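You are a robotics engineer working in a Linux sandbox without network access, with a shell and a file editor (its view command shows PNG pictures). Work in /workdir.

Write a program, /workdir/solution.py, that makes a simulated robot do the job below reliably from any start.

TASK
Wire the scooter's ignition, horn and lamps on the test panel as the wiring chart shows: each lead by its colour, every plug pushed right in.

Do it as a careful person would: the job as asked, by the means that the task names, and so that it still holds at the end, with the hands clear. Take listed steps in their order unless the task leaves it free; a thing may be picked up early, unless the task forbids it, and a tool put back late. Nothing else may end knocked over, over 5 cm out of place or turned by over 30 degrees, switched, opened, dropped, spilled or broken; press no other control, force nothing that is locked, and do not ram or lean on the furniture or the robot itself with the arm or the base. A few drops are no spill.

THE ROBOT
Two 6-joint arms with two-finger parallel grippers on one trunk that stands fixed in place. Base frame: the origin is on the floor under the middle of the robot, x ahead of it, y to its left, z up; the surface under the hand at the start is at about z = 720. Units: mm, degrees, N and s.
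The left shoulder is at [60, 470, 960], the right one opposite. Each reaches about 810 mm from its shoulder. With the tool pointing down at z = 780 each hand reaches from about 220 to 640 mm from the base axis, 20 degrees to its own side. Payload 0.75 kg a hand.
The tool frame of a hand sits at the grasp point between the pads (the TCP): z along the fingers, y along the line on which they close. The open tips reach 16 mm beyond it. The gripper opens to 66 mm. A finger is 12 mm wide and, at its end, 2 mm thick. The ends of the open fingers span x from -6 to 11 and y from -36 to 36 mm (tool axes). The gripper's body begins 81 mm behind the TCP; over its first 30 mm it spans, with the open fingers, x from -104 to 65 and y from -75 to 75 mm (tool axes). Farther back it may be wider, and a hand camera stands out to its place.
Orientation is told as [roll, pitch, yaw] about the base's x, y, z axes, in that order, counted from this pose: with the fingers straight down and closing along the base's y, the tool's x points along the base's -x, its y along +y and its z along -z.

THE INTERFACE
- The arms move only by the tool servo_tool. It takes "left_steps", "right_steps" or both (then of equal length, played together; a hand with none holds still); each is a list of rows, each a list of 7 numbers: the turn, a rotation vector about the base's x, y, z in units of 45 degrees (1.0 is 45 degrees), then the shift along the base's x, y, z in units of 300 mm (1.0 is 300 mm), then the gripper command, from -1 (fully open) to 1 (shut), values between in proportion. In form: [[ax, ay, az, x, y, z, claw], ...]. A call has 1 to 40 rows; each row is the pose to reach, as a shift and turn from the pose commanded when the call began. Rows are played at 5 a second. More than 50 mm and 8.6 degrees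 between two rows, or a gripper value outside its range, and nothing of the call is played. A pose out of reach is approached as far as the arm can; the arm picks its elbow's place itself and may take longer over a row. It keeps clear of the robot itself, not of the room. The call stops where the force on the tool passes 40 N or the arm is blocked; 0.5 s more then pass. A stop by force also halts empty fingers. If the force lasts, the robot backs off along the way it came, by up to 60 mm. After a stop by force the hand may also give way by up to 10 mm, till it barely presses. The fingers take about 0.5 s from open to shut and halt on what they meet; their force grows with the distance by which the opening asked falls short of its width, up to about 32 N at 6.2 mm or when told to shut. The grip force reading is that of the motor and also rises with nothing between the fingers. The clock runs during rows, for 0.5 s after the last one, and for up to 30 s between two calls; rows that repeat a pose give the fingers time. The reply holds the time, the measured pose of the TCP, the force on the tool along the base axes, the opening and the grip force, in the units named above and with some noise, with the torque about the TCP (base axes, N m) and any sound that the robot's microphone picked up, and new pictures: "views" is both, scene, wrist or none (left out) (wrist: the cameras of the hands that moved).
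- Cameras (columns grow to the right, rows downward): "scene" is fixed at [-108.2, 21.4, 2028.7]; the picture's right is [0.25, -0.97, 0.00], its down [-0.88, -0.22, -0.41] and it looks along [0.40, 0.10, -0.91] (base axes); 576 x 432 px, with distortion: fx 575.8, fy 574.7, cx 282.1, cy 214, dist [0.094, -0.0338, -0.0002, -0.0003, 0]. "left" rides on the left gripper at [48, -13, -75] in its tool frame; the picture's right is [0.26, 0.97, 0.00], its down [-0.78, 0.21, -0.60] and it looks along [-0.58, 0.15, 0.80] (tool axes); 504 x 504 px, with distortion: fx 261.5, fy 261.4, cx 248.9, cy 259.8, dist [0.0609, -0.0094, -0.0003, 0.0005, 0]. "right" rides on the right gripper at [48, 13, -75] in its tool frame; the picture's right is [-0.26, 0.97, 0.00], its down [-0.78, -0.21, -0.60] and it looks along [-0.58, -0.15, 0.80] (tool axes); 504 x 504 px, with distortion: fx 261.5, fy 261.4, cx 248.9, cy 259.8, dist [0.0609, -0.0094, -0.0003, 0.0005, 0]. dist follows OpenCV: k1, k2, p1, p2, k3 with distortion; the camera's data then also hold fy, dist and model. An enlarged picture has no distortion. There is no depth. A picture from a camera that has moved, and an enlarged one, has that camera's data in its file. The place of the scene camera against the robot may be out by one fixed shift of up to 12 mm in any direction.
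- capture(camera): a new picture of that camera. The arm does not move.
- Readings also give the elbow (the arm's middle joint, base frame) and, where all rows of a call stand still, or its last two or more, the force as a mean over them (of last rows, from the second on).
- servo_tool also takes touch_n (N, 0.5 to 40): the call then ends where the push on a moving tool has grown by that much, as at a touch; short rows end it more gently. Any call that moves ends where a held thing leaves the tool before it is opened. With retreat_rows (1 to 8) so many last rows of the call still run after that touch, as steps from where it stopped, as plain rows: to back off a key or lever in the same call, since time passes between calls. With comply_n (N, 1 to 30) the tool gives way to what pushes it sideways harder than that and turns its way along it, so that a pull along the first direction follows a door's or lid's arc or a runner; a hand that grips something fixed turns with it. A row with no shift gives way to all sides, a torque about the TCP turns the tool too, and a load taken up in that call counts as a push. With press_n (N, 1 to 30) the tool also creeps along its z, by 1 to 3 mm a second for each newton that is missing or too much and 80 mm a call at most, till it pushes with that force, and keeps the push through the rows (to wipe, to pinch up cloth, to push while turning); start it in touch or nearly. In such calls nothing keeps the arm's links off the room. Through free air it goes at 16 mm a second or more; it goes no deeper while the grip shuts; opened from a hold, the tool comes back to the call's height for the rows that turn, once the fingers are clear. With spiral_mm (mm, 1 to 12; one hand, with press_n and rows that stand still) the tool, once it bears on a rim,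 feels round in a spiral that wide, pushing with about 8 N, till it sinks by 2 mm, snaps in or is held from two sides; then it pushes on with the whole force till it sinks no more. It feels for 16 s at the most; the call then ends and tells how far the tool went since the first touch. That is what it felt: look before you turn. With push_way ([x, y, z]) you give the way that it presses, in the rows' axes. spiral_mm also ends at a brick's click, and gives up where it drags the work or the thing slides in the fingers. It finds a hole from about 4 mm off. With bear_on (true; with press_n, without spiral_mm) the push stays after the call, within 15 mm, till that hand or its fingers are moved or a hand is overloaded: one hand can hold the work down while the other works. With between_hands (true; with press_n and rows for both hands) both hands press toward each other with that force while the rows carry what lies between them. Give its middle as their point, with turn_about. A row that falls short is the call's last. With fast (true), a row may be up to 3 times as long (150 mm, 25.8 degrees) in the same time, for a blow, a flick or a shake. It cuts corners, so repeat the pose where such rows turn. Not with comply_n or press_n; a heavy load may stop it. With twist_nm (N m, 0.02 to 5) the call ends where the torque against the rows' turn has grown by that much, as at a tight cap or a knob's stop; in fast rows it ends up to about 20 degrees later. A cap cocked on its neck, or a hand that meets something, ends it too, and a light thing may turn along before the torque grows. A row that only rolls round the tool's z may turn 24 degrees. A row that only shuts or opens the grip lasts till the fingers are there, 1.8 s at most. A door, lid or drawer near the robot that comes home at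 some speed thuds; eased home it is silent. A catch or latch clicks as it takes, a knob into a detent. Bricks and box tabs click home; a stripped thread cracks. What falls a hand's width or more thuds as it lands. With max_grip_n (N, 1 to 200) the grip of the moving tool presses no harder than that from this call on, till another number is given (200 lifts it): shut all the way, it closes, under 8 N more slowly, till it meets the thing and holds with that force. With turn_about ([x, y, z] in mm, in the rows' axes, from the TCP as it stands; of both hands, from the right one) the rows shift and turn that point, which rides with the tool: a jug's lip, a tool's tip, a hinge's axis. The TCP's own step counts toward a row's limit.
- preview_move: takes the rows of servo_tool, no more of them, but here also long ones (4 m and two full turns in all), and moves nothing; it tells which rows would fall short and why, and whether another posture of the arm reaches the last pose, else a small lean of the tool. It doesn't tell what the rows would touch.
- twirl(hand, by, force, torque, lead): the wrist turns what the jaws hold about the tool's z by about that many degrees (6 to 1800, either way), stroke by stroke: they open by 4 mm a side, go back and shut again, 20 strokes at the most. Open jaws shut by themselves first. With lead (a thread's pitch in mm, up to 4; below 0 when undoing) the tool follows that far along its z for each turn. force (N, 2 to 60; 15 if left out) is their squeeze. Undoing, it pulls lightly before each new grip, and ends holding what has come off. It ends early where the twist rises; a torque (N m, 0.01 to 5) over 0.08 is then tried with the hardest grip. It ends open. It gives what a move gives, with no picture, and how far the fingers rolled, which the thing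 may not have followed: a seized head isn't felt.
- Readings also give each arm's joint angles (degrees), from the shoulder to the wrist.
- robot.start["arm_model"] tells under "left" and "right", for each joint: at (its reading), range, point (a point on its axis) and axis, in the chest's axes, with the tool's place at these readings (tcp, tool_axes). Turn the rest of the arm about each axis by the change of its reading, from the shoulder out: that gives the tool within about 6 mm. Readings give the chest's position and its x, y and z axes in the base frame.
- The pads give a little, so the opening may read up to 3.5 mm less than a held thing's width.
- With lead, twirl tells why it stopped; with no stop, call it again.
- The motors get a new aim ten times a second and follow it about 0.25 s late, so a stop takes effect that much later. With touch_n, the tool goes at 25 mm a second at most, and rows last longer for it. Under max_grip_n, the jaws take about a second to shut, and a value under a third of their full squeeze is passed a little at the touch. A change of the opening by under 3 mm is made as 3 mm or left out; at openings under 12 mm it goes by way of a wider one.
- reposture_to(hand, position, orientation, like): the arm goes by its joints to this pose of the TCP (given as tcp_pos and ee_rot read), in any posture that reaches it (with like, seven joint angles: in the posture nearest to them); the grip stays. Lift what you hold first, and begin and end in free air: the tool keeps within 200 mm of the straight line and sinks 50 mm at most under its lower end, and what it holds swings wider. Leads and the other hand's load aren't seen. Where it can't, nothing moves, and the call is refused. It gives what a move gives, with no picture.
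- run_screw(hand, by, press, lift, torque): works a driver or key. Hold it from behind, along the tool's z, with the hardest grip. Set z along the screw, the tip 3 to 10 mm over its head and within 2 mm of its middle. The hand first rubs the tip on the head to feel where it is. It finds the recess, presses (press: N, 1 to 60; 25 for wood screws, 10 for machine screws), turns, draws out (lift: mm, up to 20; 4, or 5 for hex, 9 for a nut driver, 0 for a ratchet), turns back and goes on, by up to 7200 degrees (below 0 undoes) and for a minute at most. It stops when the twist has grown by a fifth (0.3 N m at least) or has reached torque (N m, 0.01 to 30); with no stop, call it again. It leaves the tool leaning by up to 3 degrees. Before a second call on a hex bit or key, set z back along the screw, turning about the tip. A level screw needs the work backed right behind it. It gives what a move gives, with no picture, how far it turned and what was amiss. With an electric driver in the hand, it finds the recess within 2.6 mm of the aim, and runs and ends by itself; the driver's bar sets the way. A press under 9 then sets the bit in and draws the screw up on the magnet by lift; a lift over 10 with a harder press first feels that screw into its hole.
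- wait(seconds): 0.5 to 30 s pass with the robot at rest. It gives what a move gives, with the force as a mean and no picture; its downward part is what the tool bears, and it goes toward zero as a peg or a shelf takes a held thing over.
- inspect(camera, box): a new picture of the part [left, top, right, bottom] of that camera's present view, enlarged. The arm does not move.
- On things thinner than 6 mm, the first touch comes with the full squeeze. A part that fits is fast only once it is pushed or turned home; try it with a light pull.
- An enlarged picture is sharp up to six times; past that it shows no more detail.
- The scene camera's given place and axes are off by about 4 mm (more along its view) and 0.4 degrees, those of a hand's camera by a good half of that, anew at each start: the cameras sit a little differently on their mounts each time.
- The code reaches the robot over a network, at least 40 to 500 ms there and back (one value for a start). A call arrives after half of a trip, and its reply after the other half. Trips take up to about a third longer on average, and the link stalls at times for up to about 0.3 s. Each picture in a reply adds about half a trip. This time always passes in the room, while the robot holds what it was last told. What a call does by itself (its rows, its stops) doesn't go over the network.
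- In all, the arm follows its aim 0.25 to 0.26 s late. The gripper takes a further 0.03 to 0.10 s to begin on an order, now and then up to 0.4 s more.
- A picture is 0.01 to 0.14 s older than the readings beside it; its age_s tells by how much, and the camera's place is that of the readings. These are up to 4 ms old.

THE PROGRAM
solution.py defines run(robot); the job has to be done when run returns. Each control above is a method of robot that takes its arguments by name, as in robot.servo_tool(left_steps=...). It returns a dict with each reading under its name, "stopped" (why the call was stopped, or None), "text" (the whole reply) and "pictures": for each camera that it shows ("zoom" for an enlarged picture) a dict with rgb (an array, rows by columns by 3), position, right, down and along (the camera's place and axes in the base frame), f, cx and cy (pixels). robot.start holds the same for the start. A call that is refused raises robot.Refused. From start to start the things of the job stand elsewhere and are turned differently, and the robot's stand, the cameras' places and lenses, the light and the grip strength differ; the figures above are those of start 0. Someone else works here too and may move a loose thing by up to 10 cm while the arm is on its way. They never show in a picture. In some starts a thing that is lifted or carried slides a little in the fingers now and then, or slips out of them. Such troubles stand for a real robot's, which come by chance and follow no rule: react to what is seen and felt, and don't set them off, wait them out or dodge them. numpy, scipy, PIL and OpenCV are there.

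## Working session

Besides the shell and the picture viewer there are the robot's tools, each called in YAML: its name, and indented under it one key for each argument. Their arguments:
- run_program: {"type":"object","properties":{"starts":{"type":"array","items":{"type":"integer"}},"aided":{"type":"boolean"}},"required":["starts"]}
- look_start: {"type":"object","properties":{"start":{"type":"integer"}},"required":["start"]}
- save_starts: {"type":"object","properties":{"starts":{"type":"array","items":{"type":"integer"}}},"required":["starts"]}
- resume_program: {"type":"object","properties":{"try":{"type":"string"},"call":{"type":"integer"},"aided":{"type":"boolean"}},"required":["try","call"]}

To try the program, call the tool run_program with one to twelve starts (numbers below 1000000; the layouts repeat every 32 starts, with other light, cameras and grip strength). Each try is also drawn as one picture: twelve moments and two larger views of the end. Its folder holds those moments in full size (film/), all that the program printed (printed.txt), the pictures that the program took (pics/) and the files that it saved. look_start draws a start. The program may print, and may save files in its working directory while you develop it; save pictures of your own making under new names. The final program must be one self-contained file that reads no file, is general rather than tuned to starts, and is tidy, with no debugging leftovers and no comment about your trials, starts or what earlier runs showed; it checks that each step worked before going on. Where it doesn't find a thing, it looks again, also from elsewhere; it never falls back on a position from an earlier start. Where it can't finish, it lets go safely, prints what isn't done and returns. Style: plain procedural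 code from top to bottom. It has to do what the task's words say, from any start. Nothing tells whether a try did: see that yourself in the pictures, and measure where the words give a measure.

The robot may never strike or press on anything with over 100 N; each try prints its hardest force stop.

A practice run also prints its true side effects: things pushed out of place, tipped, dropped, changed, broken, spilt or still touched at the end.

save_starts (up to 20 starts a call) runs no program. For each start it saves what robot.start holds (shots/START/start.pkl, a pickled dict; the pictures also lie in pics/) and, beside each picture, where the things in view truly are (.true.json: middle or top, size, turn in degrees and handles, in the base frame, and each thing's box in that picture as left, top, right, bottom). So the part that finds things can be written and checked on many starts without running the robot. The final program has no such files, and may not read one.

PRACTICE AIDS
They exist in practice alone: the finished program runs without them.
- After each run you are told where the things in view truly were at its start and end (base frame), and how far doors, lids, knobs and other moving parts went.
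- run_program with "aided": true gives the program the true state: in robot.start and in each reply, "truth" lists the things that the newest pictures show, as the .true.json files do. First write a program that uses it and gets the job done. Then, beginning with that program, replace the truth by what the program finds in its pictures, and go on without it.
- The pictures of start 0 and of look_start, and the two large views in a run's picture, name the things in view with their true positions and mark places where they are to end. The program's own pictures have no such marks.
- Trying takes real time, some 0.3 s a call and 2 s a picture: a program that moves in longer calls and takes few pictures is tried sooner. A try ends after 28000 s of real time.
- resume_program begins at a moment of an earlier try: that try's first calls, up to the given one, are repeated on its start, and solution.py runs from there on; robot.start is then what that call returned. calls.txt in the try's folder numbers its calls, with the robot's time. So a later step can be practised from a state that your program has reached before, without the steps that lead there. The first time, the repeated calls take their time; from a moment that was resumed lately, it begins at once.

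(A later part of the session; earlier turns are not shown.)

run_program:
  starts: [483,489,497,504,505,507,508,511,486,490,499,503]

```text
start 483: the program ran to its end; ended at 921 s after 562 calls; force stops 0; side effects: none; picture: runs/046_start483/film.png
truly, at the start (base frame, mm): red lead middle [483.0, 416.0, 735.0]; red plug middle [459.0, 332.0, 739.0], turned 0.0 degrees; red plug middle [507.0, 332.0, 739.0], turned 0.0 degrees; yellow lead middle [394.0, 416.0, 735.0]; yellow plug middle [369.0, 333.0, 739.0], turned 0.0 degrees; yellow plug middle [417.0, 332.0, 739.0], turned 0.0 degrees; white lead middle [303.0, 417.0, 735.0]; white plug middle [279.0, 333.0, 739.0], turned 0.0 degrees; white plug middle [327.0, 333.0, 739.0], turned 0.0 degrees; green lead middle [479.0, -253.0, 735.0]; green plug middle [455.0, -169.0, 739.0], turned 0.0 degrees; green plug middle [503.0, -169.0, 739.0], turned 0.0 degrees; blue lead middle [389.0, -252.0, 735.0]; blue plug middle [365.0, -168.0, 739.0], turned 0.0 degrees; blue plug middle [413.0, -169.0, 739.0], turned 0.0 degrees; purple lead middle [298.0, -252.0, 735.0]
truly, at the end (base frame, mm): red lead middle [436.0, 206.0, 833.0]; red plug middle [397.0, 244.0, 779.0], turned -159.0 degrees; red plug middle [396.0, 144.0, 779.0], turned -121.0 degrees; yellow lead middle [372.0, 225.0, 854.0]; yellow plug middle [329.0, 198.0, 779.0], turned -127.0 degrees; yellow plug middle [397.0, 204.0, 779.0], turned -157.0 degrees; white lead middle [396.0, 160.0, 828.0]; white plug middle [328.0, 158.0, 779.0], turned -180.0 degrees; white plug middle [396.0, 104.0, 779.0], turned -151.0 degrees; green lead middle [367.0, 57.0, 788.0]; green plug middle [396.0, 32.0, 779.0], turned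 28.0 degrees; green plug middle [328.0, 118.0, 778.0], turned -113.0 degrees; blue lead middle [392.0, 21.0, 822.0]; blue plug middle [328.0, 78.0, 778.0], turned -126.0 degrees; blue plug middle [395.0, -58.0, 779.0], turned 15.0 degrees; purple lead middle [357.0, 15.0, 801.0]

start 489: the program ran to its end; ended at 1022 s after 643 calls; force stops 0; side effects: none; picture: runs/046_start489/film.png
truly, at the start (base frame, mm): red lead middle [570.0, 427.0, 735.0]; red plug middle [547.0, 343.0, 739.0], turned 1.0 degrees; red plug middle [595.0, 343.0, 739.0], turned 1.0 degrees; yellow lead middle [480.0, 426.0, 735.0]; yellow plug middle [457.0, 342.0, 739.0], turned 1.0 degrees; yellow plug middle [505.0, 343.0, 739.0], turned 1.0 degrees; white lead middle [389.0, 425.0, 735.0]; white plug middle [367.0, 341.0, 739.0], turned 1.0 degrees; white plug middle [415.0, 342.0, 739.0], turned 1.0 degrees; green lead middle [576.0, -241.0, 735.0]; green plug middle [551.0, -158.0, 739.0], turned 1.0 degrees; green plug middle [599.0, -158.0, 739.0], turned 1.0 degrees; blue lead middle [486.0, -242.0, 735.0]; blue plug middle [461.0, -159.0, 739.0], turned 1.0 degrees; blue plug middle [509.0, -158.0, 739.0], turned 1.0 degrees; purple lead middle [395.0, -243.0, 735.0]
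truly, at the end (base frame, mm): red lead middle [526.0, 216.0, 826.0]; red plug middle [485.0, 253.0, 779.0], turned -159.0 degrees; red plug middle [486.0, 153.0, 779.0], turned -118.0 degrees; yellow lead middle [464.0, 235.0, 850.0]; yellow plug middle [417.0, 206.0, 779.0], turned -177.0 degrees; yellow plug middle [485.0, 213.0, 779.0], turned -161.0 degrees; white lead middle [488.0, 164.0, 824.0]; white plug middle [417.0, 166.0, 778.0], turned 142.0 degrees; white plug middle [486.0, 113.0, 779.0], turned -164.0 degrees; green lead middle [456.0, 63.0, 789.0]; green plug middle [487.0, 41.0, 779.0], turned 26.0 degrees; green plug middle [418.0, 126.0, 779.0], turned -147.0 degrees; blue lead middle [484.0, 29.0, 809.0]; blue plug middle [418.0, 86.0, 779.0], turned 161.0 degrees; blue plug middle [487.0, -49.0, 779.0], turned 19.0 degrees; purple lead middle [461.0, 14.0, 835.0]

start 497: the program ran to its end; ended at 936 s after 598 calls; force stops 0; side effects: none; picture: runs/046_start497/film.png
truly, at the start (base frame, mm): red lead middle [575.0, 382.0, 735.0]; red plug middle [552.0, 298.0, 739.0], turned 0.0 degrees; red plug middle [600.0, 298.0, 739.0], turned 0.0 degrees; yellow lead middle [486.0, 381.0, 735.0]; yellow plug middle [462.0, 297.0, 739.0], turned 0.0 degrees; yellow plug middle [510.0, 298.0, 739.0], turned 0.0 degrees; white lead middle [395.0, 381.0, 735.0]; white plug middle [372.0, 297.0, 739.0], turned 0.0 degrees; white plug middle [420.0, 297.0, 739.0], turned 0.0 degrees; green lead middle [578.0, -287.0, 735.0]; green plug middle [553.0, -203.0, 739.0], turned 0.0 degrees; green plug middle [601.0, -203.0, 739.0], turned 0.0 degrees; blue lead middle [488.0, -287.0, 735.0]; blue plug middle [463.0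, -204.0, 739.0], turned 0.0 degrees; blue plug middle [511.0, -203.0, 739.0], turned 0.0 degrees; purple lead middle [397.0, -288.0, 735.0]
truly, at the end (base frame, mm): red lead middle [524.0, 168.0, 844.0]; red plug middle [489.0, 208.0, 779.0], turned -159.0 degrees; red plug middle [490.0, 108.0, 779.0], turned -137.0 degrees; yellow lead middle [466.0, 189.0, 853.0]; yellow plug middle [422.0, 161.0, 779.0], turned -169.0 degrees; yellow plug middle [490.0, 168.0, 779.0], turned -161.0 degrees; white lead middle [473.0, 116.0, 799.0]; white plug middle [422.0, 121.0, 779.0], turned 84.0 degrees; white plug middle [490.0, 68.0, 779.0], turned -160.0 degrees; green lead middle [458.0, 18.0, 790.0]; green plug middle [490.0, -4.0, 779.0], turned 17.0 degrees; green plug middle [422.0, 81.0, 779.0], turned -145.0 degrees; blue lead middle [487.0, -17.0, 808.0]; blue plug middle [422.0, 41.0, 779.0], turned 139.0 degrees; blue plug middle [491.0, -94.0, 779.0], turned 14.0 degrees; purple lead middle [465.0, -32.0, 836.0]

start 504: the program ran to its end; ended at 881 s after 542 calls; force stops 0; side effects: none; picture: runs/046_start504/film.png
truly, at the start (base frame, mm): red lead middle [528.0, 408.0, 735.0]; red plug middle [504.0, 324.0, 739.0], turned 0.0 degrees; red plug middle [552.0, 324.0, 739.0], turned 0.0 degrees; yellow lead middle [438.0, 408.0, 735.0]; yellow plug middle [414.0, 324.0, 739.0], turned 0.0 degrees; yellow plug middle [462.0, 324.0, 739.0], turned 0.0 degrees; white lead middle [347.0, 408.0, 735.0]; white plug middle [324.0, 325.0, 739.0], turned 0.0 degrees; white plug middle [372.0, 324.0, 739.0], turned 0.0 degrees; green lead middle [525.0, -261.0, 735.0]; green plug middle [501.0, -177.0, 739.0], turned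 0.0 degrees; green plug middle [549.0, -177.0, 739.0], turned 0.0 degrees; blue lead middle [435.0, -261.0, 735.0]; blue plug middle [411.0, -177.0, 739.0], turned 0.0 degrees; blue plug middle [459.0, -177.0, 739.0], turned 0.0 degrees; purple lead middle [344.0, -260.0, 735.0]
truly, at the end (base frame, mm): red lead middle [479.0, 198.0, 838.0]; red plug middle [442.0, 236.0, 779.0], turned -159.0 degrees; red plug middle [442.0, 136.0, 779.0], turned -120.0 degrees; yellow lead middle [419.0, 218.0, 851.0]; yellow plug middle [374.0, 189.0, 779.0], turned -170.0 degrees; yellow plug middle [442.0, 196.0, 779.0], turned -156.0 degrees; white lead middle [415.0, 125.0, 799.0]; white plug middle [373.0, 149.0, 779.0], turned 68.0 degrees; white plug middle [441.0, 96.0, 779.0], turned -156.0 degrees; green lead middle [411.0, 49.0, 787.0]; green plug middle [441.0, 24.0, 779.0], turned 24.0 degrees; green plug middle [373.0, 109.0, 778.0], turned -125.0 degrees; blue lead middle [437.0, 12.0, 823.0]; blue plug middle [373.0, 69.0, 779.0], turned -151.0 degrees; blue plug middle [441.0, -66.0, 779.0], turned 9.0 degrees; purple lead middle [417.0, -1.0, 829.0]

start 505: the program ran to its end; ended at 969 s after 585 calls; force stops 0; side effects: none; picture: runs/046_start505/film.png
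truly, at the start (base frame, mm): red lead middle [520.0, 401.0, 735.0]; red plug middle [496.0, 317.0, 739.0], turned 0.0 degrees; red plug middle [544.0, 318.0, 739.0], turned 0.0 degrees; yellow lead middle [430.0, 401.0, 735.0]; yellow plug middle [406.0, 317.0, 739.0], turned 0.0 degrees; yellow plug middle [454.0, 317.0, 739.0], turned 0.0 degrees; white lead middle [339.0, 400.0, 735.0]; white plug middle [316.0, 316.0, 739.0], turned 0.0 degrees; white plug middle [364.0, 317.0, 739.0], turned 0.0 degrees; green lead middle [523.0, -267.0, 735.0]; green plug middle [498.0, -184.0, 739.0], turned 0.0 degrees; green plug middle [546.0, -183.0, 739.0], turned 0.0 degrees; blue lead middle [433.0, -268.0, 735.0]; blue plug middle [408.0, -184.0, 739.0], turned 0.0 degrees; blue plug middle [456.0, -184.0, 739.0], turned 0.0 degrees; purple lead middle [342.0, -268.0, 735.0]
truly, at the end (base frame, mm): red lead middle [477.0, 187.0, 828.0]; red plug middle [434.0, 228.0, 779.0], turned -165.0 degrees; red plug middle [435.0, 128.0, 779.0], turned -123.0 degrees; yellow lead middle [413.0, 211.0, 851.0]; yellow plug middle [366.0, 181.0, 779.0], turned -168.0 degrees; yellow plug middle [434.0, 188.0, 779.0], turned -157.0 degrees; white lead middle [429.0, 139.0, 807.0]; white plug middle [366.0, 141.0, 779.0], turned 113.0 degrees; white plug middle [434.0, 88.0, 779.0], turned -158.0 degrees; green lead middle [405.0, 41.0, 787.0]; green plug middle [435.0, 16.0, 779.0], turned 22.0 degrees; green plug middle [366.0, 101.0, 779.0], turned -130.0 degrees; blue lead middle [430.0, 4.0, 825.0]; blue plug middle [367.0, 61.0, 778.0], turned -139.0 degrees; blue plug middle [435.0, -74.0, 779.0], turned 21.0 degrees; purple lead middle [412.0, -8.0, 824.0]

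start 507: the program ran to its end; ended at 1163 s after 712 calls; force stops 0; side effects: none; picture: runs/046_start507/film.png
truly, at the start (base frame, mm): red lead middle [571.0, 416.0, 735.0]; red plug middle [548.0, 332.0, 739.0], turned 1.0 degrees; red plug middle [596.0, 333.0, 739.0], turned 1.0 degrees; yellow lead middle [481.0, 414.0, 735.0]; yellow plug middle [458.0, 330.0, 739.0], turned 1.0 degrees; yellow plug middle [506.0, 331.0, 739.0], turned 1.0 degrees; white lead middle [390.0, 413.0, 735.0]; white plug middle [368.0, 328.0, 739.0], turned 1.0 degrees; white plug middle [416.0, 329.0, 739.0], turned 1.0 degrees; green lead middle [582.0, -252.0, 735.0]; green plug middle [556.0, -169.0, 739.0], turned 1.0 degrees; green plug middle [604.0, -168.0, 739.0], turned 1.0 degrees; blue lead middle [492.0, -254.0, 735.0]; blue plug middle [466.0, -171.0, 739.0], turned 1.0 degrees; blue plug middle [514.0, -170.0, 739.0], turned 1.0 degrees; purple lead middle [401.0, -256.0, 735.0]
truly, at the end (base frame, mm): red lead middle [523.0, 202.0, 841.0]; red plug middle [486.0, 241.0, 779.0], turned -160.0 degrees; red plug middle [488.0, 141.0, 779.0], turned -121.0 degrees; yellow lead middle [465.0, 222.0, 851.0]; yellow plug middle [419.0, 193.0, 779.0], turned -172.0 degrees; yellow plug middle [487.0, 201.0, 779.0], turned -154.0 degrees; white lead middle [460.0, 135.0, 796.0]; white plug middle [420.0, 153.0, 779.0], turned 102.0 degrees; white plug middle [489.0, 101.0, 779.0], turned -152.0 degrees; green lead middle [458.0, 51.0, 788.0]; green plug middle [490.0, 29.0, 779.0], turned 27.0 degrees; green plug middle [421.0, 113.0, 779.0], turned -140.0 degrees; blue lead middle [488.0, 15.0, 812.0]; blue plug middle [421.0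, 73.0, 779.0], turned 164.0 degrees; blue plug middle [492.0, -61.0, 779.0], turned 17.0 degrees; purple lead middle [465.0, 3.0, 834.0]

start 508: the program ran to its end; ended at 1117 s after 659 calls; force stops 0; side effects: none; picture: runs/046_start508/film.png
truly, at the start (base frame, mm): red lead middle [577.0, 420.0, 735.0]; red plug middle [553.0, 336.0, 739.0], turned 1.0 degrees; red plug middle [601.0, 336.0, 739.0], turned 0.0 degrees; yellow lead middle [487.0, 419.0, 735.0]; yellow plug middle [463.0, 335.0, 739.0], turned 1.0 degrees; yellow plug middle [511.0, 336.0, 739.0], turned 0.0 degrees; white lead middle [396.0, 418.0, 735.0]; white plug middle [373.0, 335.0, 739.0], turned 1.0 degrees; white plug middle [421.0, 335.0, 739.0], turned 0.0 degrees; green lead middle [582.0, -248.0, 735.0]; green plug middle [556.0, -165.0, 739.0], turned 1.0 degrees; green plug middle [604.0, -165.0, 739.0], turned 0.0 degrees; blue lead middle [492.0, -249.0, 735.0]; blue plug middle [466.0, -166.0, 739.0], turned 1.0 degrees; blue plug middle [514.0, -165.0, 739.0], turned 0.0 degrees; purple lead middle [401.0, -250.0, 735.0]
truly, at the end (base frame, mm): red lead middle [533.0, 206.0, 831.0]; red plug middle [491.0, 246.0, 779.0], turned -164.0 degrees; red plug middle [492.0, 146.0, 779.0], turned -122.0 degrees; yellow lead middle [469.0, 227.0, 851.0]; yellow plug middle [423.0, 199.0, 779.0], turned -170.0 degrees; yellow plug middle [491.0, 206.0, 779.0], turned -161.0 degrees; white lead middle [486.0, 155.0, 806.0]; white plug middle [424.0, 159.0, 779.0], turned 98.0 degrees; white plug middle [492.0, 106.0, 779.0], turned -157.0 degrees; green lead middle [461.0, 56.0, 788.0]; green plug middle [493.0, 34.0, 779.0], turned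 22.0 degrees; green plug middle [424.0, 119.0, 779.0], turned -150.0 degrees; blue lead middle [489.0, 22.0, 820.0]; blue plug middle [424.0, 79.0, 779.0], turned -159.0 degrees; blue plug middle [493.0, -56.0, 779.0], turned 14.0 degrees; purple lead middle [467.0, 6.0, 836.0]

start 511: the program ran to its end; ended at 1204 s after 718 calls; force stops 0; side effects: none; picture: runs/046_start511/film.png
truly, at the start (base frame, mm): red lead middle [581.0, 420.0, 735.0]; red plug middle [558.0, 336.0, 739.0], turned 0.0 degrees; red plug middle [606.0, 336.0, 739.0], turned 0.0 degrees; yellow lead middle [492.0, 419.0, 735.0]; yellow plug middle [468.0, 335.0, 739.0], turned 0.0 degrees; yellow plug middle [516.0, 336.0, 739.0], turned 0.0 degrees; white lead middle [401.0, 419.0, 735.0]; white plug middle [378.0, 335.0, 739.0], turned 0.0 degrees; white plug middle [426.0, 335.0, 739.0], turned 0.0 degrees; green lead middle [585.0, -249.0, 735.0]; green plug middle [559.0, -165.0, 739.0], turned 0.0 degrees; green plug middle [607.0, -165.0, 739.0], turned 0.0 degrees; blue lead middle [495.0, -249.0, 735.0]; blue plug middle [469.0, -166.0, 739.0], turned 0.0 degrees; blue plug middle [517.0, -165.0, 739.0], turned 0.0 degrees; purple lead middle [404.0, -250.0, 735.0]
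truly, at the end (base frame, mm): red lead middle [533.0, 208.0, 838.0]; red plug middle [495.0, 246.0, 779.0], turned -162.0 degrees; red plug middle [495.0, 146.0, 779.0], turned -121.0 degrees; yellow lead middle [473.0, 230.0, 849.0]; yellow plug middle [427.0, 199.0, 779.0], turned -177.0 degrees; yellow plug middle [495.0, 206.0, 779.0], turned -157.0 degrees; white lead middle [476.0, 154.0, 794.0]; white plug middle [427.0, 159.0, 779.0], turned 106.0 degrees; white plug middle [495.0, 106.0, 779.0], turned -153.0 degrees; green lead middle [464.0, 56.0, 788.0]; green plug middle [496.0, 34.0, 779.0], turned 27.0 degrees; green plug middle [427.0, 119.0, 778.0], turned -148.0 degrees; blue lead middle [492.0, 21.0, 822.0]; blue plug middle [427.0, 79.0, 779.0], turned -158.0 degrees; blue plug middle [496.0, -56.0, 779.0], turned 14.0 degrees; purple lead middle [469.0, 6.0, 836.0]

start 486: the program ran to its end; ended at 1006 s after 580 calls; force stops 0; side effects: none; picture: runs/046_start486/film.png
truly, at the start (base frame, mm): red lead middle [530.0, 518.0, 735.0]; red plug middle [507.0, 434.0, 739.0], turned 1.0 degrees; red plug middle [555.0, 435.0, 739.0], turned 1.0 degrees; yellow lead middle [440.0, 517.0, 735.0]; yellow plug middle [417.0, 433.0, 739.0], turned 1.0 degrees; yellow plug middle [465.0, 434.0, 739.0], turned 1.0 degrees; white lead middle [349.0, 516.0, 735.0]; white plug middle [327.0, 432.0, 739.0], turned 1.0 degrees; white plug middle [375.0, 432.0, 739.0], turned 1.0 degrees; green lead middle [537.0, -150.0, 735.0]; green plug middle [512.0, -67.0, 739.0], turned 1.0 degrees; green plug middle [560.0, -66.0, 739.0], turned 1.0 degrees; blue lead middle [447.0, -151.0, 735.0]; blue plug middle [422.0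, -68.0, 739.0], turned 1.0 degrees; blue plug middle [470.0, -67.0, 739.0], turned 1.0 degrees; purple lead middle [356.0, -152.0, 735.0]
truly, at the end (base frame, mm): red lead middle [487.0, 308.0, 803.0]; red plug middle [446.0, 345.0, 779.0], turned -150.0 degrees; red plug middle [447.0, 245.0, 779.0], turned -115.0 degrees; yellow lead middle [425.0, 330.0, 848.0]; yellow plug middle [378.0, 297.0, 779.0], turned -164.0 degrees; yellow plug middle [446.0, 305.0, 779.0], turned -150.0 degrees; white lead middle [441.0, 256.0, 805.0]; white plug middle [379.0, 257.0, 779.0], turned 76.0 degrees; white plug middle [447.0, 205.0, 779.0], turned -150.0 degrees; green lead middle [419.0, 156.0, 788.0]; green plug middle [448.0, 133.0, 779.0], turned 41.0 degrees; green plug middle [379.0, 217.0, 779.0], turned -129.0 degrees; blue lead middle [444.0, 122.0, 825.0]; blue plug middle [380.0, 177.0, 779.0], turned -147.0 degrees; blue plug middle [449.0, 43.0, 779.0], turned 29.0 degrees; purple lead middle [424.0, 108.0, 831.0]

start 490: the program ran to its end; ended at 1124 s after 638 calls; force stops 0; side effects: none; picture: runs/046_start490/film.png
truly, at the start (base frame, mm): red lead middle [534.0, 507.0, 735.0]; red plug middle [509.0, 424.0, 739.0], turned 0.0 degrees; red plug middle [557.0, 423.0, 739.0], turned 0.0 degrees; yellow lead middle [444.0, 508.0, 735.0]; yellow plug middle [419.0, 424.0, 739.0], turned 0.0 degrees; yellow plug middle [467.0, 424.0, 739.0], turned 0.0 degrees; white lead middle [353.0, 509.0, 735.0]; white plug middle [329.0, 425.0, 739.0], turned 0.0 degrees; white plug middle [377.0, 425.0, 739.0], turned 0.0 degrees; green lead middle [528.0, -161.0, 735.0]; green plug middle [504.0, -77.0, 739.0], turned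 0.0 degrees; green plug middle [552.0, -78.0, 739.0], turned 0.0 degrees; blue lead middle [438.0, -160.0, 735.0]; blue plug middle [414.0, -76.0, 739.0], turned 0.0 degrees; blue plug middle [462.0, -77.0, 739.0], turned 0.0 degrees; purple lead middle [347.0, -160.0, 735.0]
truly, at the end (base frame, mm): red lead middle [484.0, 298.0, 802.0]; red plug middle [445.0, 334.0, 779.0], turned -142.0 degrees; red plug middle [444.0, 234.0, 779.0], turned -117.0 degrees; yellow lead middle [425.0, 321.0, 846.0]; yellow plug middle [377.0, 288.0, 779.0], turned -176.0 degrees; yellow plug middle [445.0, 294.0, 779.0], turned -153.0 degrees; white lead middle [440.0, 248.0, 807.0]; white plug middle [376.0, 248.0, 778.0], turned 95.0 degrees; white plug middle [444.0, 194.0, 779.0], turned -151.0 degrees; green lead middle [415.0, 146.0, 788.0]; green plug middle [443.0, 122.0, 779.0], turned 39.0 degrees; green plug middle [376.0, 208.0, 779.0], turned -127.0 degrees; blue lead middle [439.0, 112.0, 826.0]; blue plug middle [376.0, 168.0, 778.0], turned -144.0 degrees; blue plug middle [443.0, 32.0, 779.0], turned 29.0 degrees; purple lead middle [419.0, 99.0, 831.0]

start 499: the program ran to its end; ended at 1119 s after 577 calls; force stops 0; side effects: none; picture: runs/046_start499/film.png
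truly, at the start (base frame, mm): red lead middle [528.0, 504.0, 735.0]; red plug middle [504.0, 420.0, 739.0], turned 0.0 degrees; red plug middle [552.0, 420.0, 739.0], turned 0.0 degrees; yellow lead middle [438.0, 503.0, 735.0]; yellow plug middle [414.0, 419.0, 739.0], turned 0.0 degrees; yellow plug middle [462.0, 420.0, 739.0], turned 0.0 degrees; white lead middle [347.0, 503.0, 735.0]; white plug middle [324.0, 419.0, 739.0], turned 0.0 degrees; white plug middle [372.0, 419.0, 739.0], turned 0.0 degrees; green lead middle [530.0, -165.0, 735.0]; green plug middle [505.0, -81.0, 739.0], turned 0.0 degrees; green plug middle [553.0, -81.0, 739.0], turned 0.0 degrees; blue lead middle [440.0, -165.0, 735.0]; blue plug middle [415.0, -82.0, 739.0], turned 0.0 degrees; blue plug middle [463.0, -81.0, 739.0], turned 0.0 degrees; purple lead middle [349.0, -166.0, 735.0]
truly, at the end (base frame, mm): red lead middle [484.0, 296.0, 809.0]; red plug middle [443.0, 331.0, 779.0], turned -149.0 degrees; red plug middle [444.0, 231.0, 779.0], turned -120.0 degrees; yellow lead middle [422.0, 315.0, 850.0]; yellow plug middle [376.0, 283.0, 779.0], turned -156.0 degrees; yellow plug middle [444.0, 291.0, 779.0], turned -156.0 degrees; white lead middle [440.0, 251.0, 824.0]; white plug middle [376.0, 243.0, 779.0], turned -147.0 degrees; white plug middle [444.0, 191.0, 779.0], turned -148.0 degrees; green lead middle [415.0, 142.0, 788.0]; green plug middle [376.0, 203.0, 779.0], turned -131.0 degrees; blue lead middle [438.0, 106.0, 830.0]; blue plug middle [376.0, 163.0, 779.0], turned -133.0 degrees; purple lead middle [421.0, 98.0, 825.0]; purple plug middle [376.0, 53.0, 779.0], turned 60.0 degrees; purple plug middle [376.0, 123.0, 779.0], turned 37.0 degrees

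start 503: the program ran to its end; ended at 1231 s after 676 calls; force stops 0; side effects: none; picture: runs/046_start503/film.png
truly, at the start (base frame, mm): red lead middle [473.0, 497.0, 735.0]; red plug middle [449.0, 414.0, 739.0], turned 0.0 degrees; red plug middle [497.0, 414.0, 739.0], turned 0.0 degrees; yellow lead middle [383.0, 497.0, 735.0]; yellow plug middle [359.0, 413.0, 739.0], turned 0.0 degrees; yellow plug middle [407.0, 414.0, 739.0], turned 0.0 degrees; white lead middle [292.0, 497.0, 735.0]; white plug middle [269.0, 413.0, 739.0], turned 0.0 degrees; white plug middle [317.0, 413.0, 739.0], turned 0.0 degrees; green lead middle [474.0, -171.0, 735.0]; green plug middle [449.0, -87.0, 739.0], turned 0.0 degrees; green plug middle [497.0, -87.0, 739.0], turned 0.0 degrees; blue lead middle [383.0, -171.0, 735.0]; blue plug middle [359.0, -88.0, 739.0], turned 0.0 degrees; blue plug middle [407.0, -87.0, 739.0], turned 0.0 degrees; purple lead middle [293.0, -171.0, 735.0]
truly, at the end (base frame, mm): red lead middle [426.0, 288.0, 831.0]; red plug middle [387.0, 324.0, 779.0], turned -139.0 degrees; red plug middle [387.0, 224.0, 779.0], turned -107.0 degrees; yellow lead middle [363.0, 306.0, 853.0]; yellow plug middle [319.0, 277.0, 779.0], turned -135.0 degrees; yellow plug middle [387.0, 284.0, 779.0], turned -148.0 degrees; white lead middle [388.0, 237.0, 827.0]; white plug middle [319.0, 237.0, 779.0], turned -173.0 degrees; white plug middle [387.0, 184.0, 778.0], turned -156.0 degrees; green lead middle [360.0, 138.0, 787.0]; green plug middle [388.0, 112.0, 779.0], turned 35.0 degrees; green plug middle [319.0, 197.0, 779.0], turned -110.0 degrees; blue lead middle [379.0, 100.0, 835.0]; blue plug middle [319.0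, 157.0, 778.0], turned -101.0 degrees; blue plug middle [388.0, 22.0, 779.0], turned 33.0 degrees; purple lead middle [303.0, 90.0, 787.0]
```

```bash
cd /workdir; for d in runs/046_*; do echo == $d; grep -E "RESULT|STOP  |SHORT|FLIPPED|LOST|ACROSS|Not done|unseen| panel | rest | tow " $d/printed.txt | grep -vE "RESULT.* True (-0\.[0-9]+|0\.0[0-9])$" | cut -c1-170; done
```

```text
== runs/046_start483
 916.4 l unseen  () | -59 135 185 q -44 -1 113 5 55 2 g 66.0
== runs/046_start486
1001.0 l unseen  () | -66 127 187 q -25 -6 118 -3 53 0 g 65.9
== runs/046_start489
1018.0 l unseen  () | -66 132 182 q -33 9 101 -4 58 1 g 65.9
== runs/046_start490
1118.0 l unseen  () | -66 128 188 q -29 -5 118 2 52 -1 g 65.5
== runs/046_start497
 930.0 l unseen  () | -188 400 269 q -8 -21 116 4 87 -1 g 65.6
== runs/046_start499
1112.3 l unseen  () | -64 127 184 q -29 -3 116 2 55 -1 g 66.0
== runs/046_start503
1116.7 r rest  7.97 ([-90.0 -245.0 -28.5], -81.56) | -150 -126 13 q 62 41 89 39 38 -19 g 12.7
1140.4 l panel p166 33 [0.0 -0.1 -0.4 388.1 158.4 768.1] | -112 55 143 q -50 3 116 1 63 -1 g 65.6
1225.0 l unseen  () | -66 133 184 q -34 -13 126 1 53 -1 g 65.6
== runs/046_start504
 876.7 l unseen  () | -63 134 182 q -40 5 106 2 55 3 g 65.6
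== runs/046_start505
 963.5 l unseen  () | -63 137 182 q -40 5 107 0 55 -1 g 65.7
== runs/046_start507
1158.4 l unseen  () | -65 136 183 q -36 10 99 2 56 -2 g 65.9
== runs/046_start508
1111.8 l unseen  () | -65 134 183 q -34 10 99 -1 57 0 g 65.5
== runs/046_start511
1195.8 l unseen  () | -180 355 267 q -6 -21 116 -2 84 -11 g 65.9
```

View /workdir/runs/046_start503/film.png

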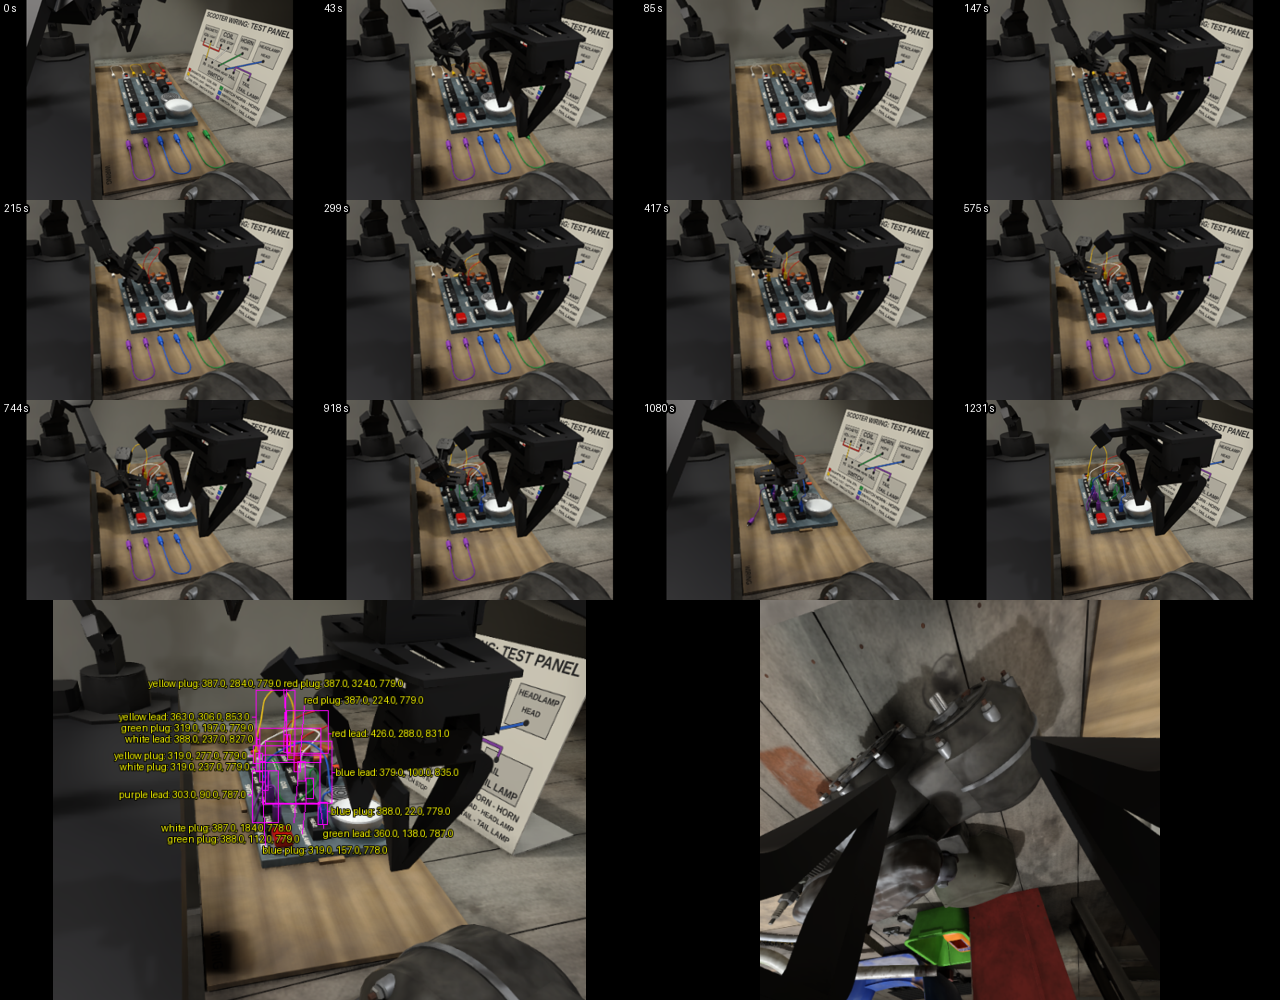

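```bash
cd /workdir; cp job.py job_v14.py; cp core.py core_v5.py; cat final.py; python3 final.py tmp/final.py; wc tmp/final.py; sed -n 1,270p tmp/final.py
```

```text
"""Build the tidy solution.py from the parts."""
import re, py_compile, sys
out = []
for name in ('core.py', 'panel.py', 'plug.py', 'job.py'):
    for line in open('/workdir/' + name).read().split('\n')[:-1]:
        m = re.search(r'  # DEBUG(=(.*))?$', line)
        if not m: out.append(line)
        elif m.group(2): out.append(re.match(' *', line).group(0) + m.group(2))
target = sys.argv[1] if len(sys.argv) > 1 else '/workdir/solution.py'
open(target, 'w').write('\n'.join(out) + '\n')
py_compile.compile(target, doraise=True)
 1515 10641 74094 tmp/final.py
import cv2
import numpy as np
from scipy.ndimage import gaussian_filter1d
from scipy.spatial.transform import Rotation

# ---------------------------------------------------------------- geometry

inv, norm = np.linalg.inv, np.linalg.norm
UP = np.array([0.0, 0.0, 1.0])


def unit(v):
    return np.asarray(v, float) / max(norm(v), 1e-9)


def wrap(angle):
    return (angle + 180) % 360 - 180


def turn(vector):
    """Rotation matrix of a rotation vector in degrees."""
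    return cv2.Rodrigues(np.radians(np.array(vector, float)))[0]


def zyz(a, b, c=0.0):
    return turn([0, 0, a]) @ turn([0, b, 0]) @ turn([0, 0, c])


def frame(R=np.eye(3), p=(0, 0, 0)):
    T = np.eye(4)
    T[:3, :3], T[:3, 3] = R, p
    return T


def nudge(v):
    return frame(turn(v[:3]), v[3:6])


def twist(T):
    return np.r_[Rotation.from_matrix(T[:3, :3]).as_rotvec(degrees=True), T[:3, 3]]


def apply(T, points):
    return np.asarray(points, float) @ T[:3, :3].T + T[:3, 3]


def attitude(heading, tilt):
    """Tool axes with the fingers swung from straight down toward a heading; the camera is below them if tilt > 0."""
    return zyz(heading, 180 - tilt)


# ---------------------------------------------------------------- arm model

SIDE = {'left': -1, 'right': 1}
UPPER_ARM, FOREARM, HAND, CRANK = 305.94, 300.0, 200.0, 11.31
LIMITS = np.array([[-170, -100, 30, -160, 8, -163], [170, 67, 170, 160, 115, 163]], float)
SOFTNESS = np.array([0.5, 0.23, 0.235, 0.68, 0.46, 0.8])  # degrees per N m
state = {}


def forward(hand, q):
    forearm = zyz(q[0], q[1] + q[2])
    R = forearm @ zyz(*q[3:])
    wrist = state[hand]['shoulder'] + UPPER_ARM * zyz(q[0], q[1] + CRANK)[:, 2] + FOREARM * forearm[:, 2]
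    return frame(R, wrist + HAND * R[:, 2])


def inverse(hand, T):
    """Elbow-up joint angles for a tool pose in the base frame, clipped to the arm's length."""
    w = T[:3, 3] - HAND * T[:3, 2] - state[hand]['shoulder']
    d = np.clip(norm(w), 20, UPPER_ARM + FOREARM - 0.01)
    lean = np.degrees(np.arctan2(np.hypot(w[0], w[1]), w[2]))
    upper = lean - np.degrees(np.arccos((UPPER_ARM ** 2 + d * d - FOREARM ** 2) / (2 * UPPER_ARM * d)))
    fore = lean + np.degrees(np.arccos((FOREARM ** 2 + d * d - UPPER_ARM ** 2) / (2 * FOREARM * d)))
    waist = np.degrees(np.arctan2(w[1], w[0]))
    W = zyz(waist, fore).T @ T[:3, :3]
    wrist = np.degrees([np.arctan2(W[1, 2], W[0, 2]), np.arccos(np.clip(W[2, 2], -1, 1)), np.arctan2(W[2, 1], -W[2, 0])])
    return np.r_[waist, upper - CRANK, fore - upper + CRANK, wrist]


def gravity_load(q):
    """Rough torque of the arm's own weight on each joint, in N m."""
    upper, fore = zyz(q[0], q[1] + CRANK), zyz(q[0], q[1] + q[2])
    tool = fore @ zyz(*q[3:])
    wrist = 0.95 * (90 * tool[:, 2] - 8 * tool[:, 0])
    elbow = wrist + 1.36 * FOREARM * fore[:, 2]
    shoulder = elbow + 2.24 * UPPER_ARM * upper[:, 2]
    axes = [UP, upper[:, 1], upper[:, 1], fore[:, 2], fore @ zyz(q[3], 0)[:, 1], tool[:, 2]]
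    return np.array([m[0] * a[1] - m[1] * a[0] for m, a in zip([shoulder, shoulder, elbow, wrist, wrist, wrist], axes)]) * 9.81e-3


# The calibration vector holds the panel's pose, then for each arm: joint offsets, joint sag per N m,
# the error of the arm's foot, that of the camera's mount, and a remainder that only holds near the last look.
ARM_SPREAD = np.r_[[2.0] * 6, 0.001, 0.15, 0.2, 0.6, 0.6, 0.3, [0.15] * 3, [1.0] * 3, [0.3] * 3, [2.0] * 3, [0.15] * 3, [0.7] * 3]
OFFSET, SAG, FOOT, MOUNT, REST = (slice(6 * i, 6 * i + 6) for i in range(5))


def arm_part(hand):
    return slice(6, 36) if hand == 'left' else slice(36, 66)


def nearness(hand, q):
    return np.exp(-np.abs(q - state[hand]['seen_at']).max() / 25)


def true_tool(hand, q, x=None):
    """Where the tool really is over the panel when the joints read q."""
    x = state['x'] if x is None else x
    arm = x[arm_part(hand)]
    foot = frame(p=state[hand]['shoulder'])
    T = foot @ nudge(arm[FOOT]) @ inv(foot) @ forward(hand, q + arm[OFFSET] + arm[SAG] * gravity_load(q))
    return inv(nudge(x[:6])) @ T @ nudge(arm[REST] * nearness(hand, q))


def tool_camera(hand, x=None):
    x = state['x'] if x is None else x
    return state[hand]['mount'] @ nudge(x[arm_part(hand)][MOUNT])


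def joints_for(hand, T):
    """The joint readings at which the tool really is at T."""
    aim = nudge(state['x'][:6]) @ T
    for _ in range(3):
        q = inverse(hand, aim)
        aim = forward(hand, q) @ inv(true_tool(hand, q)) @ T
    return inverse(hand, aim)


def tool(hand):
    return true_tool(hand, state[hand]['q'])


def jacobian(function, x, steps):
    base = function(x)
    return np.stack([(function(x + np.eye(len(x))[i] * s) - base) / s if s else 0 * base for i, s in enumerate(steps)], 1)


def calibrate(hand, residual):
    """Kalman update of the calibration; residual(x) is in units of its own noise."""
    x0, P = state['x'], state['P']
    steps = np.zeros(len(x0))
    steps[:6] = steps[arm_part(hand)] = 0.01
    x = x0
    for _ in range(3):
        A = jacobian(residual, x, steps)
        gain = P @ A.T @ inv(A @ P @ A.T + np.eye(len(A)))
        x, before = x0 - gain @ (residual(x) - A @ (x - x0)), x
        if np.abs(x - before).max() < 0.5:
            break
    keep = np.eye(len(x)) - gain @ A
    state['x'], state['P'] = x, keep @ P @ keep.T + gain @ gain.T


# ---------------------------------------------------------------- motion

def take_readings(reply):
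    state['reply'] = reply
    state['snaps'] += 'snap' in reply.get('text', '')
    for hand in SIDE:
        R = Rotation.from_euler('xyz', reply[hand + '_ee_rot'], degrees=True).as_matrix() @ attitude(0, 0)
        arm = state[hand]
        arm['q'] = inverse(hand, frame(R, reply[hand + '_tcp_pos']))
        arm['gap'] = reply[hand + '_finger_gap']
        arm['force'] = np.array(reply[hand + '_ft_force'], float)


def play(hand, aims, start, **options):
    """Send joint aims as rows, counted from the aim that the arm now holds. Gives up if a call is stopped or the arm is left behind."""
    claw = float(np.clip(1 - state[hand]['opening'] / 33, -1, 1))
    poses = [forward(hand, start)]
    for a, b in zip([start] + aims, aims):
        for n in range(1, 200):
            part = [forward(hand, a + (b - a) * i / n) for i in range(n + 1)]
            steps = np.array([twist(inv(before) @ after) for before, after in zip(part, part[1:])])
            if norm(steps[:, :3], axis=1).max() < 7.5 and norm(steps[:, 3:], axis=1).max() < 42:
                break
        poses += part[1:]
    for first in range(0, len(poses) - 1, 40):
        origin = poses[first]
        if first and norm(forward(hand, state[hand]['q'])[:3, 3] - origin[:3, 3]) > 25:
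            return False
        rows = [[*map(float, twist(T @ inv(origin))[:3] / 45), *map(float, (T[:3, 3] - origin[:3, 3]) / 300), claw]
                for T in poses[first + 1:first + 41]]
        take_readings(state['robot'].servo_tool(**{hand + '_steps': rows}, **options))
        if state['reply']['stopped']:
            return False
    return True


def friction_band(load):
    """How far each joint's aim must lead before the joint moves, in degrees."""
    return np.array([0.1, 0.15, 0.1, 0.1, 0.1, 0.05]) + np.array([0, 0.075, 0.03, 0, 0, 0]) * np.abs(load)


def follow(hand, path, hold=0, **options):
    """Run through joint readings, leading each joint by about the width of its friction band."""
    arm = state[hand]
    start, slack = arm['q'], arm['slack']
    band = friction_band(gravity_load(path[-1]))
    aims, lead, before = [], slack, start
    for q in path:
        lead = np.where(np.abs(q - before) > 0.025, band * np.sign(q - before), lead)
        aims.append(q + lead)
        before = q
    done = play(hand, aims + aims[-1:] * hold, start + slack, **options)
    arm['slack'] = np.where(np.abs(arm['q'] - start) > 1.0, lead, np.clip(aims[-1] - arm['q'], -band, band))
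    return done


def settle(hand, T, tolerance=0.5, tries=4):
    """Correct by the readings until the tool is at T."""
    for _ in range(tries):
        miss = twist(inv(T) @ tool(hand))
        if norm(miss[3:]) < tolerance and norm(miss[:3]) < 0.7 + tolerance / 3:
            return True
        follow(hand, [joints_for(hand, T)], hold=1)
    return False


def line(hand, start, end, step):
    """Joint readings along a straight move of the tool."""
    change = twist(end @ inv(start))[:3]
    n = int(max(norm(end[:3, 3] - start[:3, 3]) / step, norm(change) / 6)) + 1
    return [joints_for(hand, frame(turn(change * s) @ start[:3, :3], start[:3, 3] + (end[:3, 3] - start[:3, 3]) * s))
            for s in np.arange(1, n + 1) / n]


def glide(hand, T, step=20, hold=1, **options):
    return follow(hand, line(hand, tool(hand), T, step), hold, **options)


def bring_to(hand, q, place, point=(0, 0, 0)):
    """The same wrist angles, with the other joints changed to put a point of the tool at a place."""
    def miss(v):
        return apply(true_tool(hand, np.r_[v, q[3:]]), point) - place

    v = q[:3]
    for _ in range(4):
        A = jacobian(miss, v, [0.01] * 3)
        v = np.maximum(v - inv(A.T @ A + 0.05 * np.eye(3)) @ A.T @ miss(v), [-180, -180, 20])
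    return np.r_[v, q[3:]]


def yielding(hand, q, point, force):
    """How far the joints' aims must lie beyond q for a point of the tool to push down with this force."""
    A = jacobian(lambda v: apply(true_tool(hand, v), point), q, [0.01] * 6)
    torque = np.degrees(A.T @ force) / 1000
    return SOFTNESS * torque + friction_band(gravity_load(q) - torque) * [0, 0.8, 0, 0, 0, 0]


def set_opening(hand, opening, rows=2, **options):
    state[hand]['opening'] = opening
    q = state[hand]['q']
    play(hand, [q] * rows, q, **options)


def start_up(robot):
    state['robot'], state['snaps'] = robot, 0
    for hand in SIDE:
        shoulder = np.array(robot.start['arm_model'][hand]['point'][1]) + np.round(robot.start['chest position'])
        state[hand] = dict(shoulder=shoulder, opening=66.0, plug=None, slack=np.zeros(6), seen_at=np.zeros(6))
        right, along = unit([-0.256 * SIDE[hand], 0.9667, 0]), unit([-0.5768, -0.1528 * SIDE[hand], 0.8025])
        state[hand]['mount'] = frame(np.c_[right, np.cross(along, right), along], [47.7, 12.65 * SIDE[hand], -75.25])
    take_readings(robot.start)


# ---------------------------------------------------------------- the panel
# Places on the panel are counted from its middle at the level of the sockets: x away from the robot, y to the left.

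# Socket: x, y and the type size of the word printed in front of it.
```

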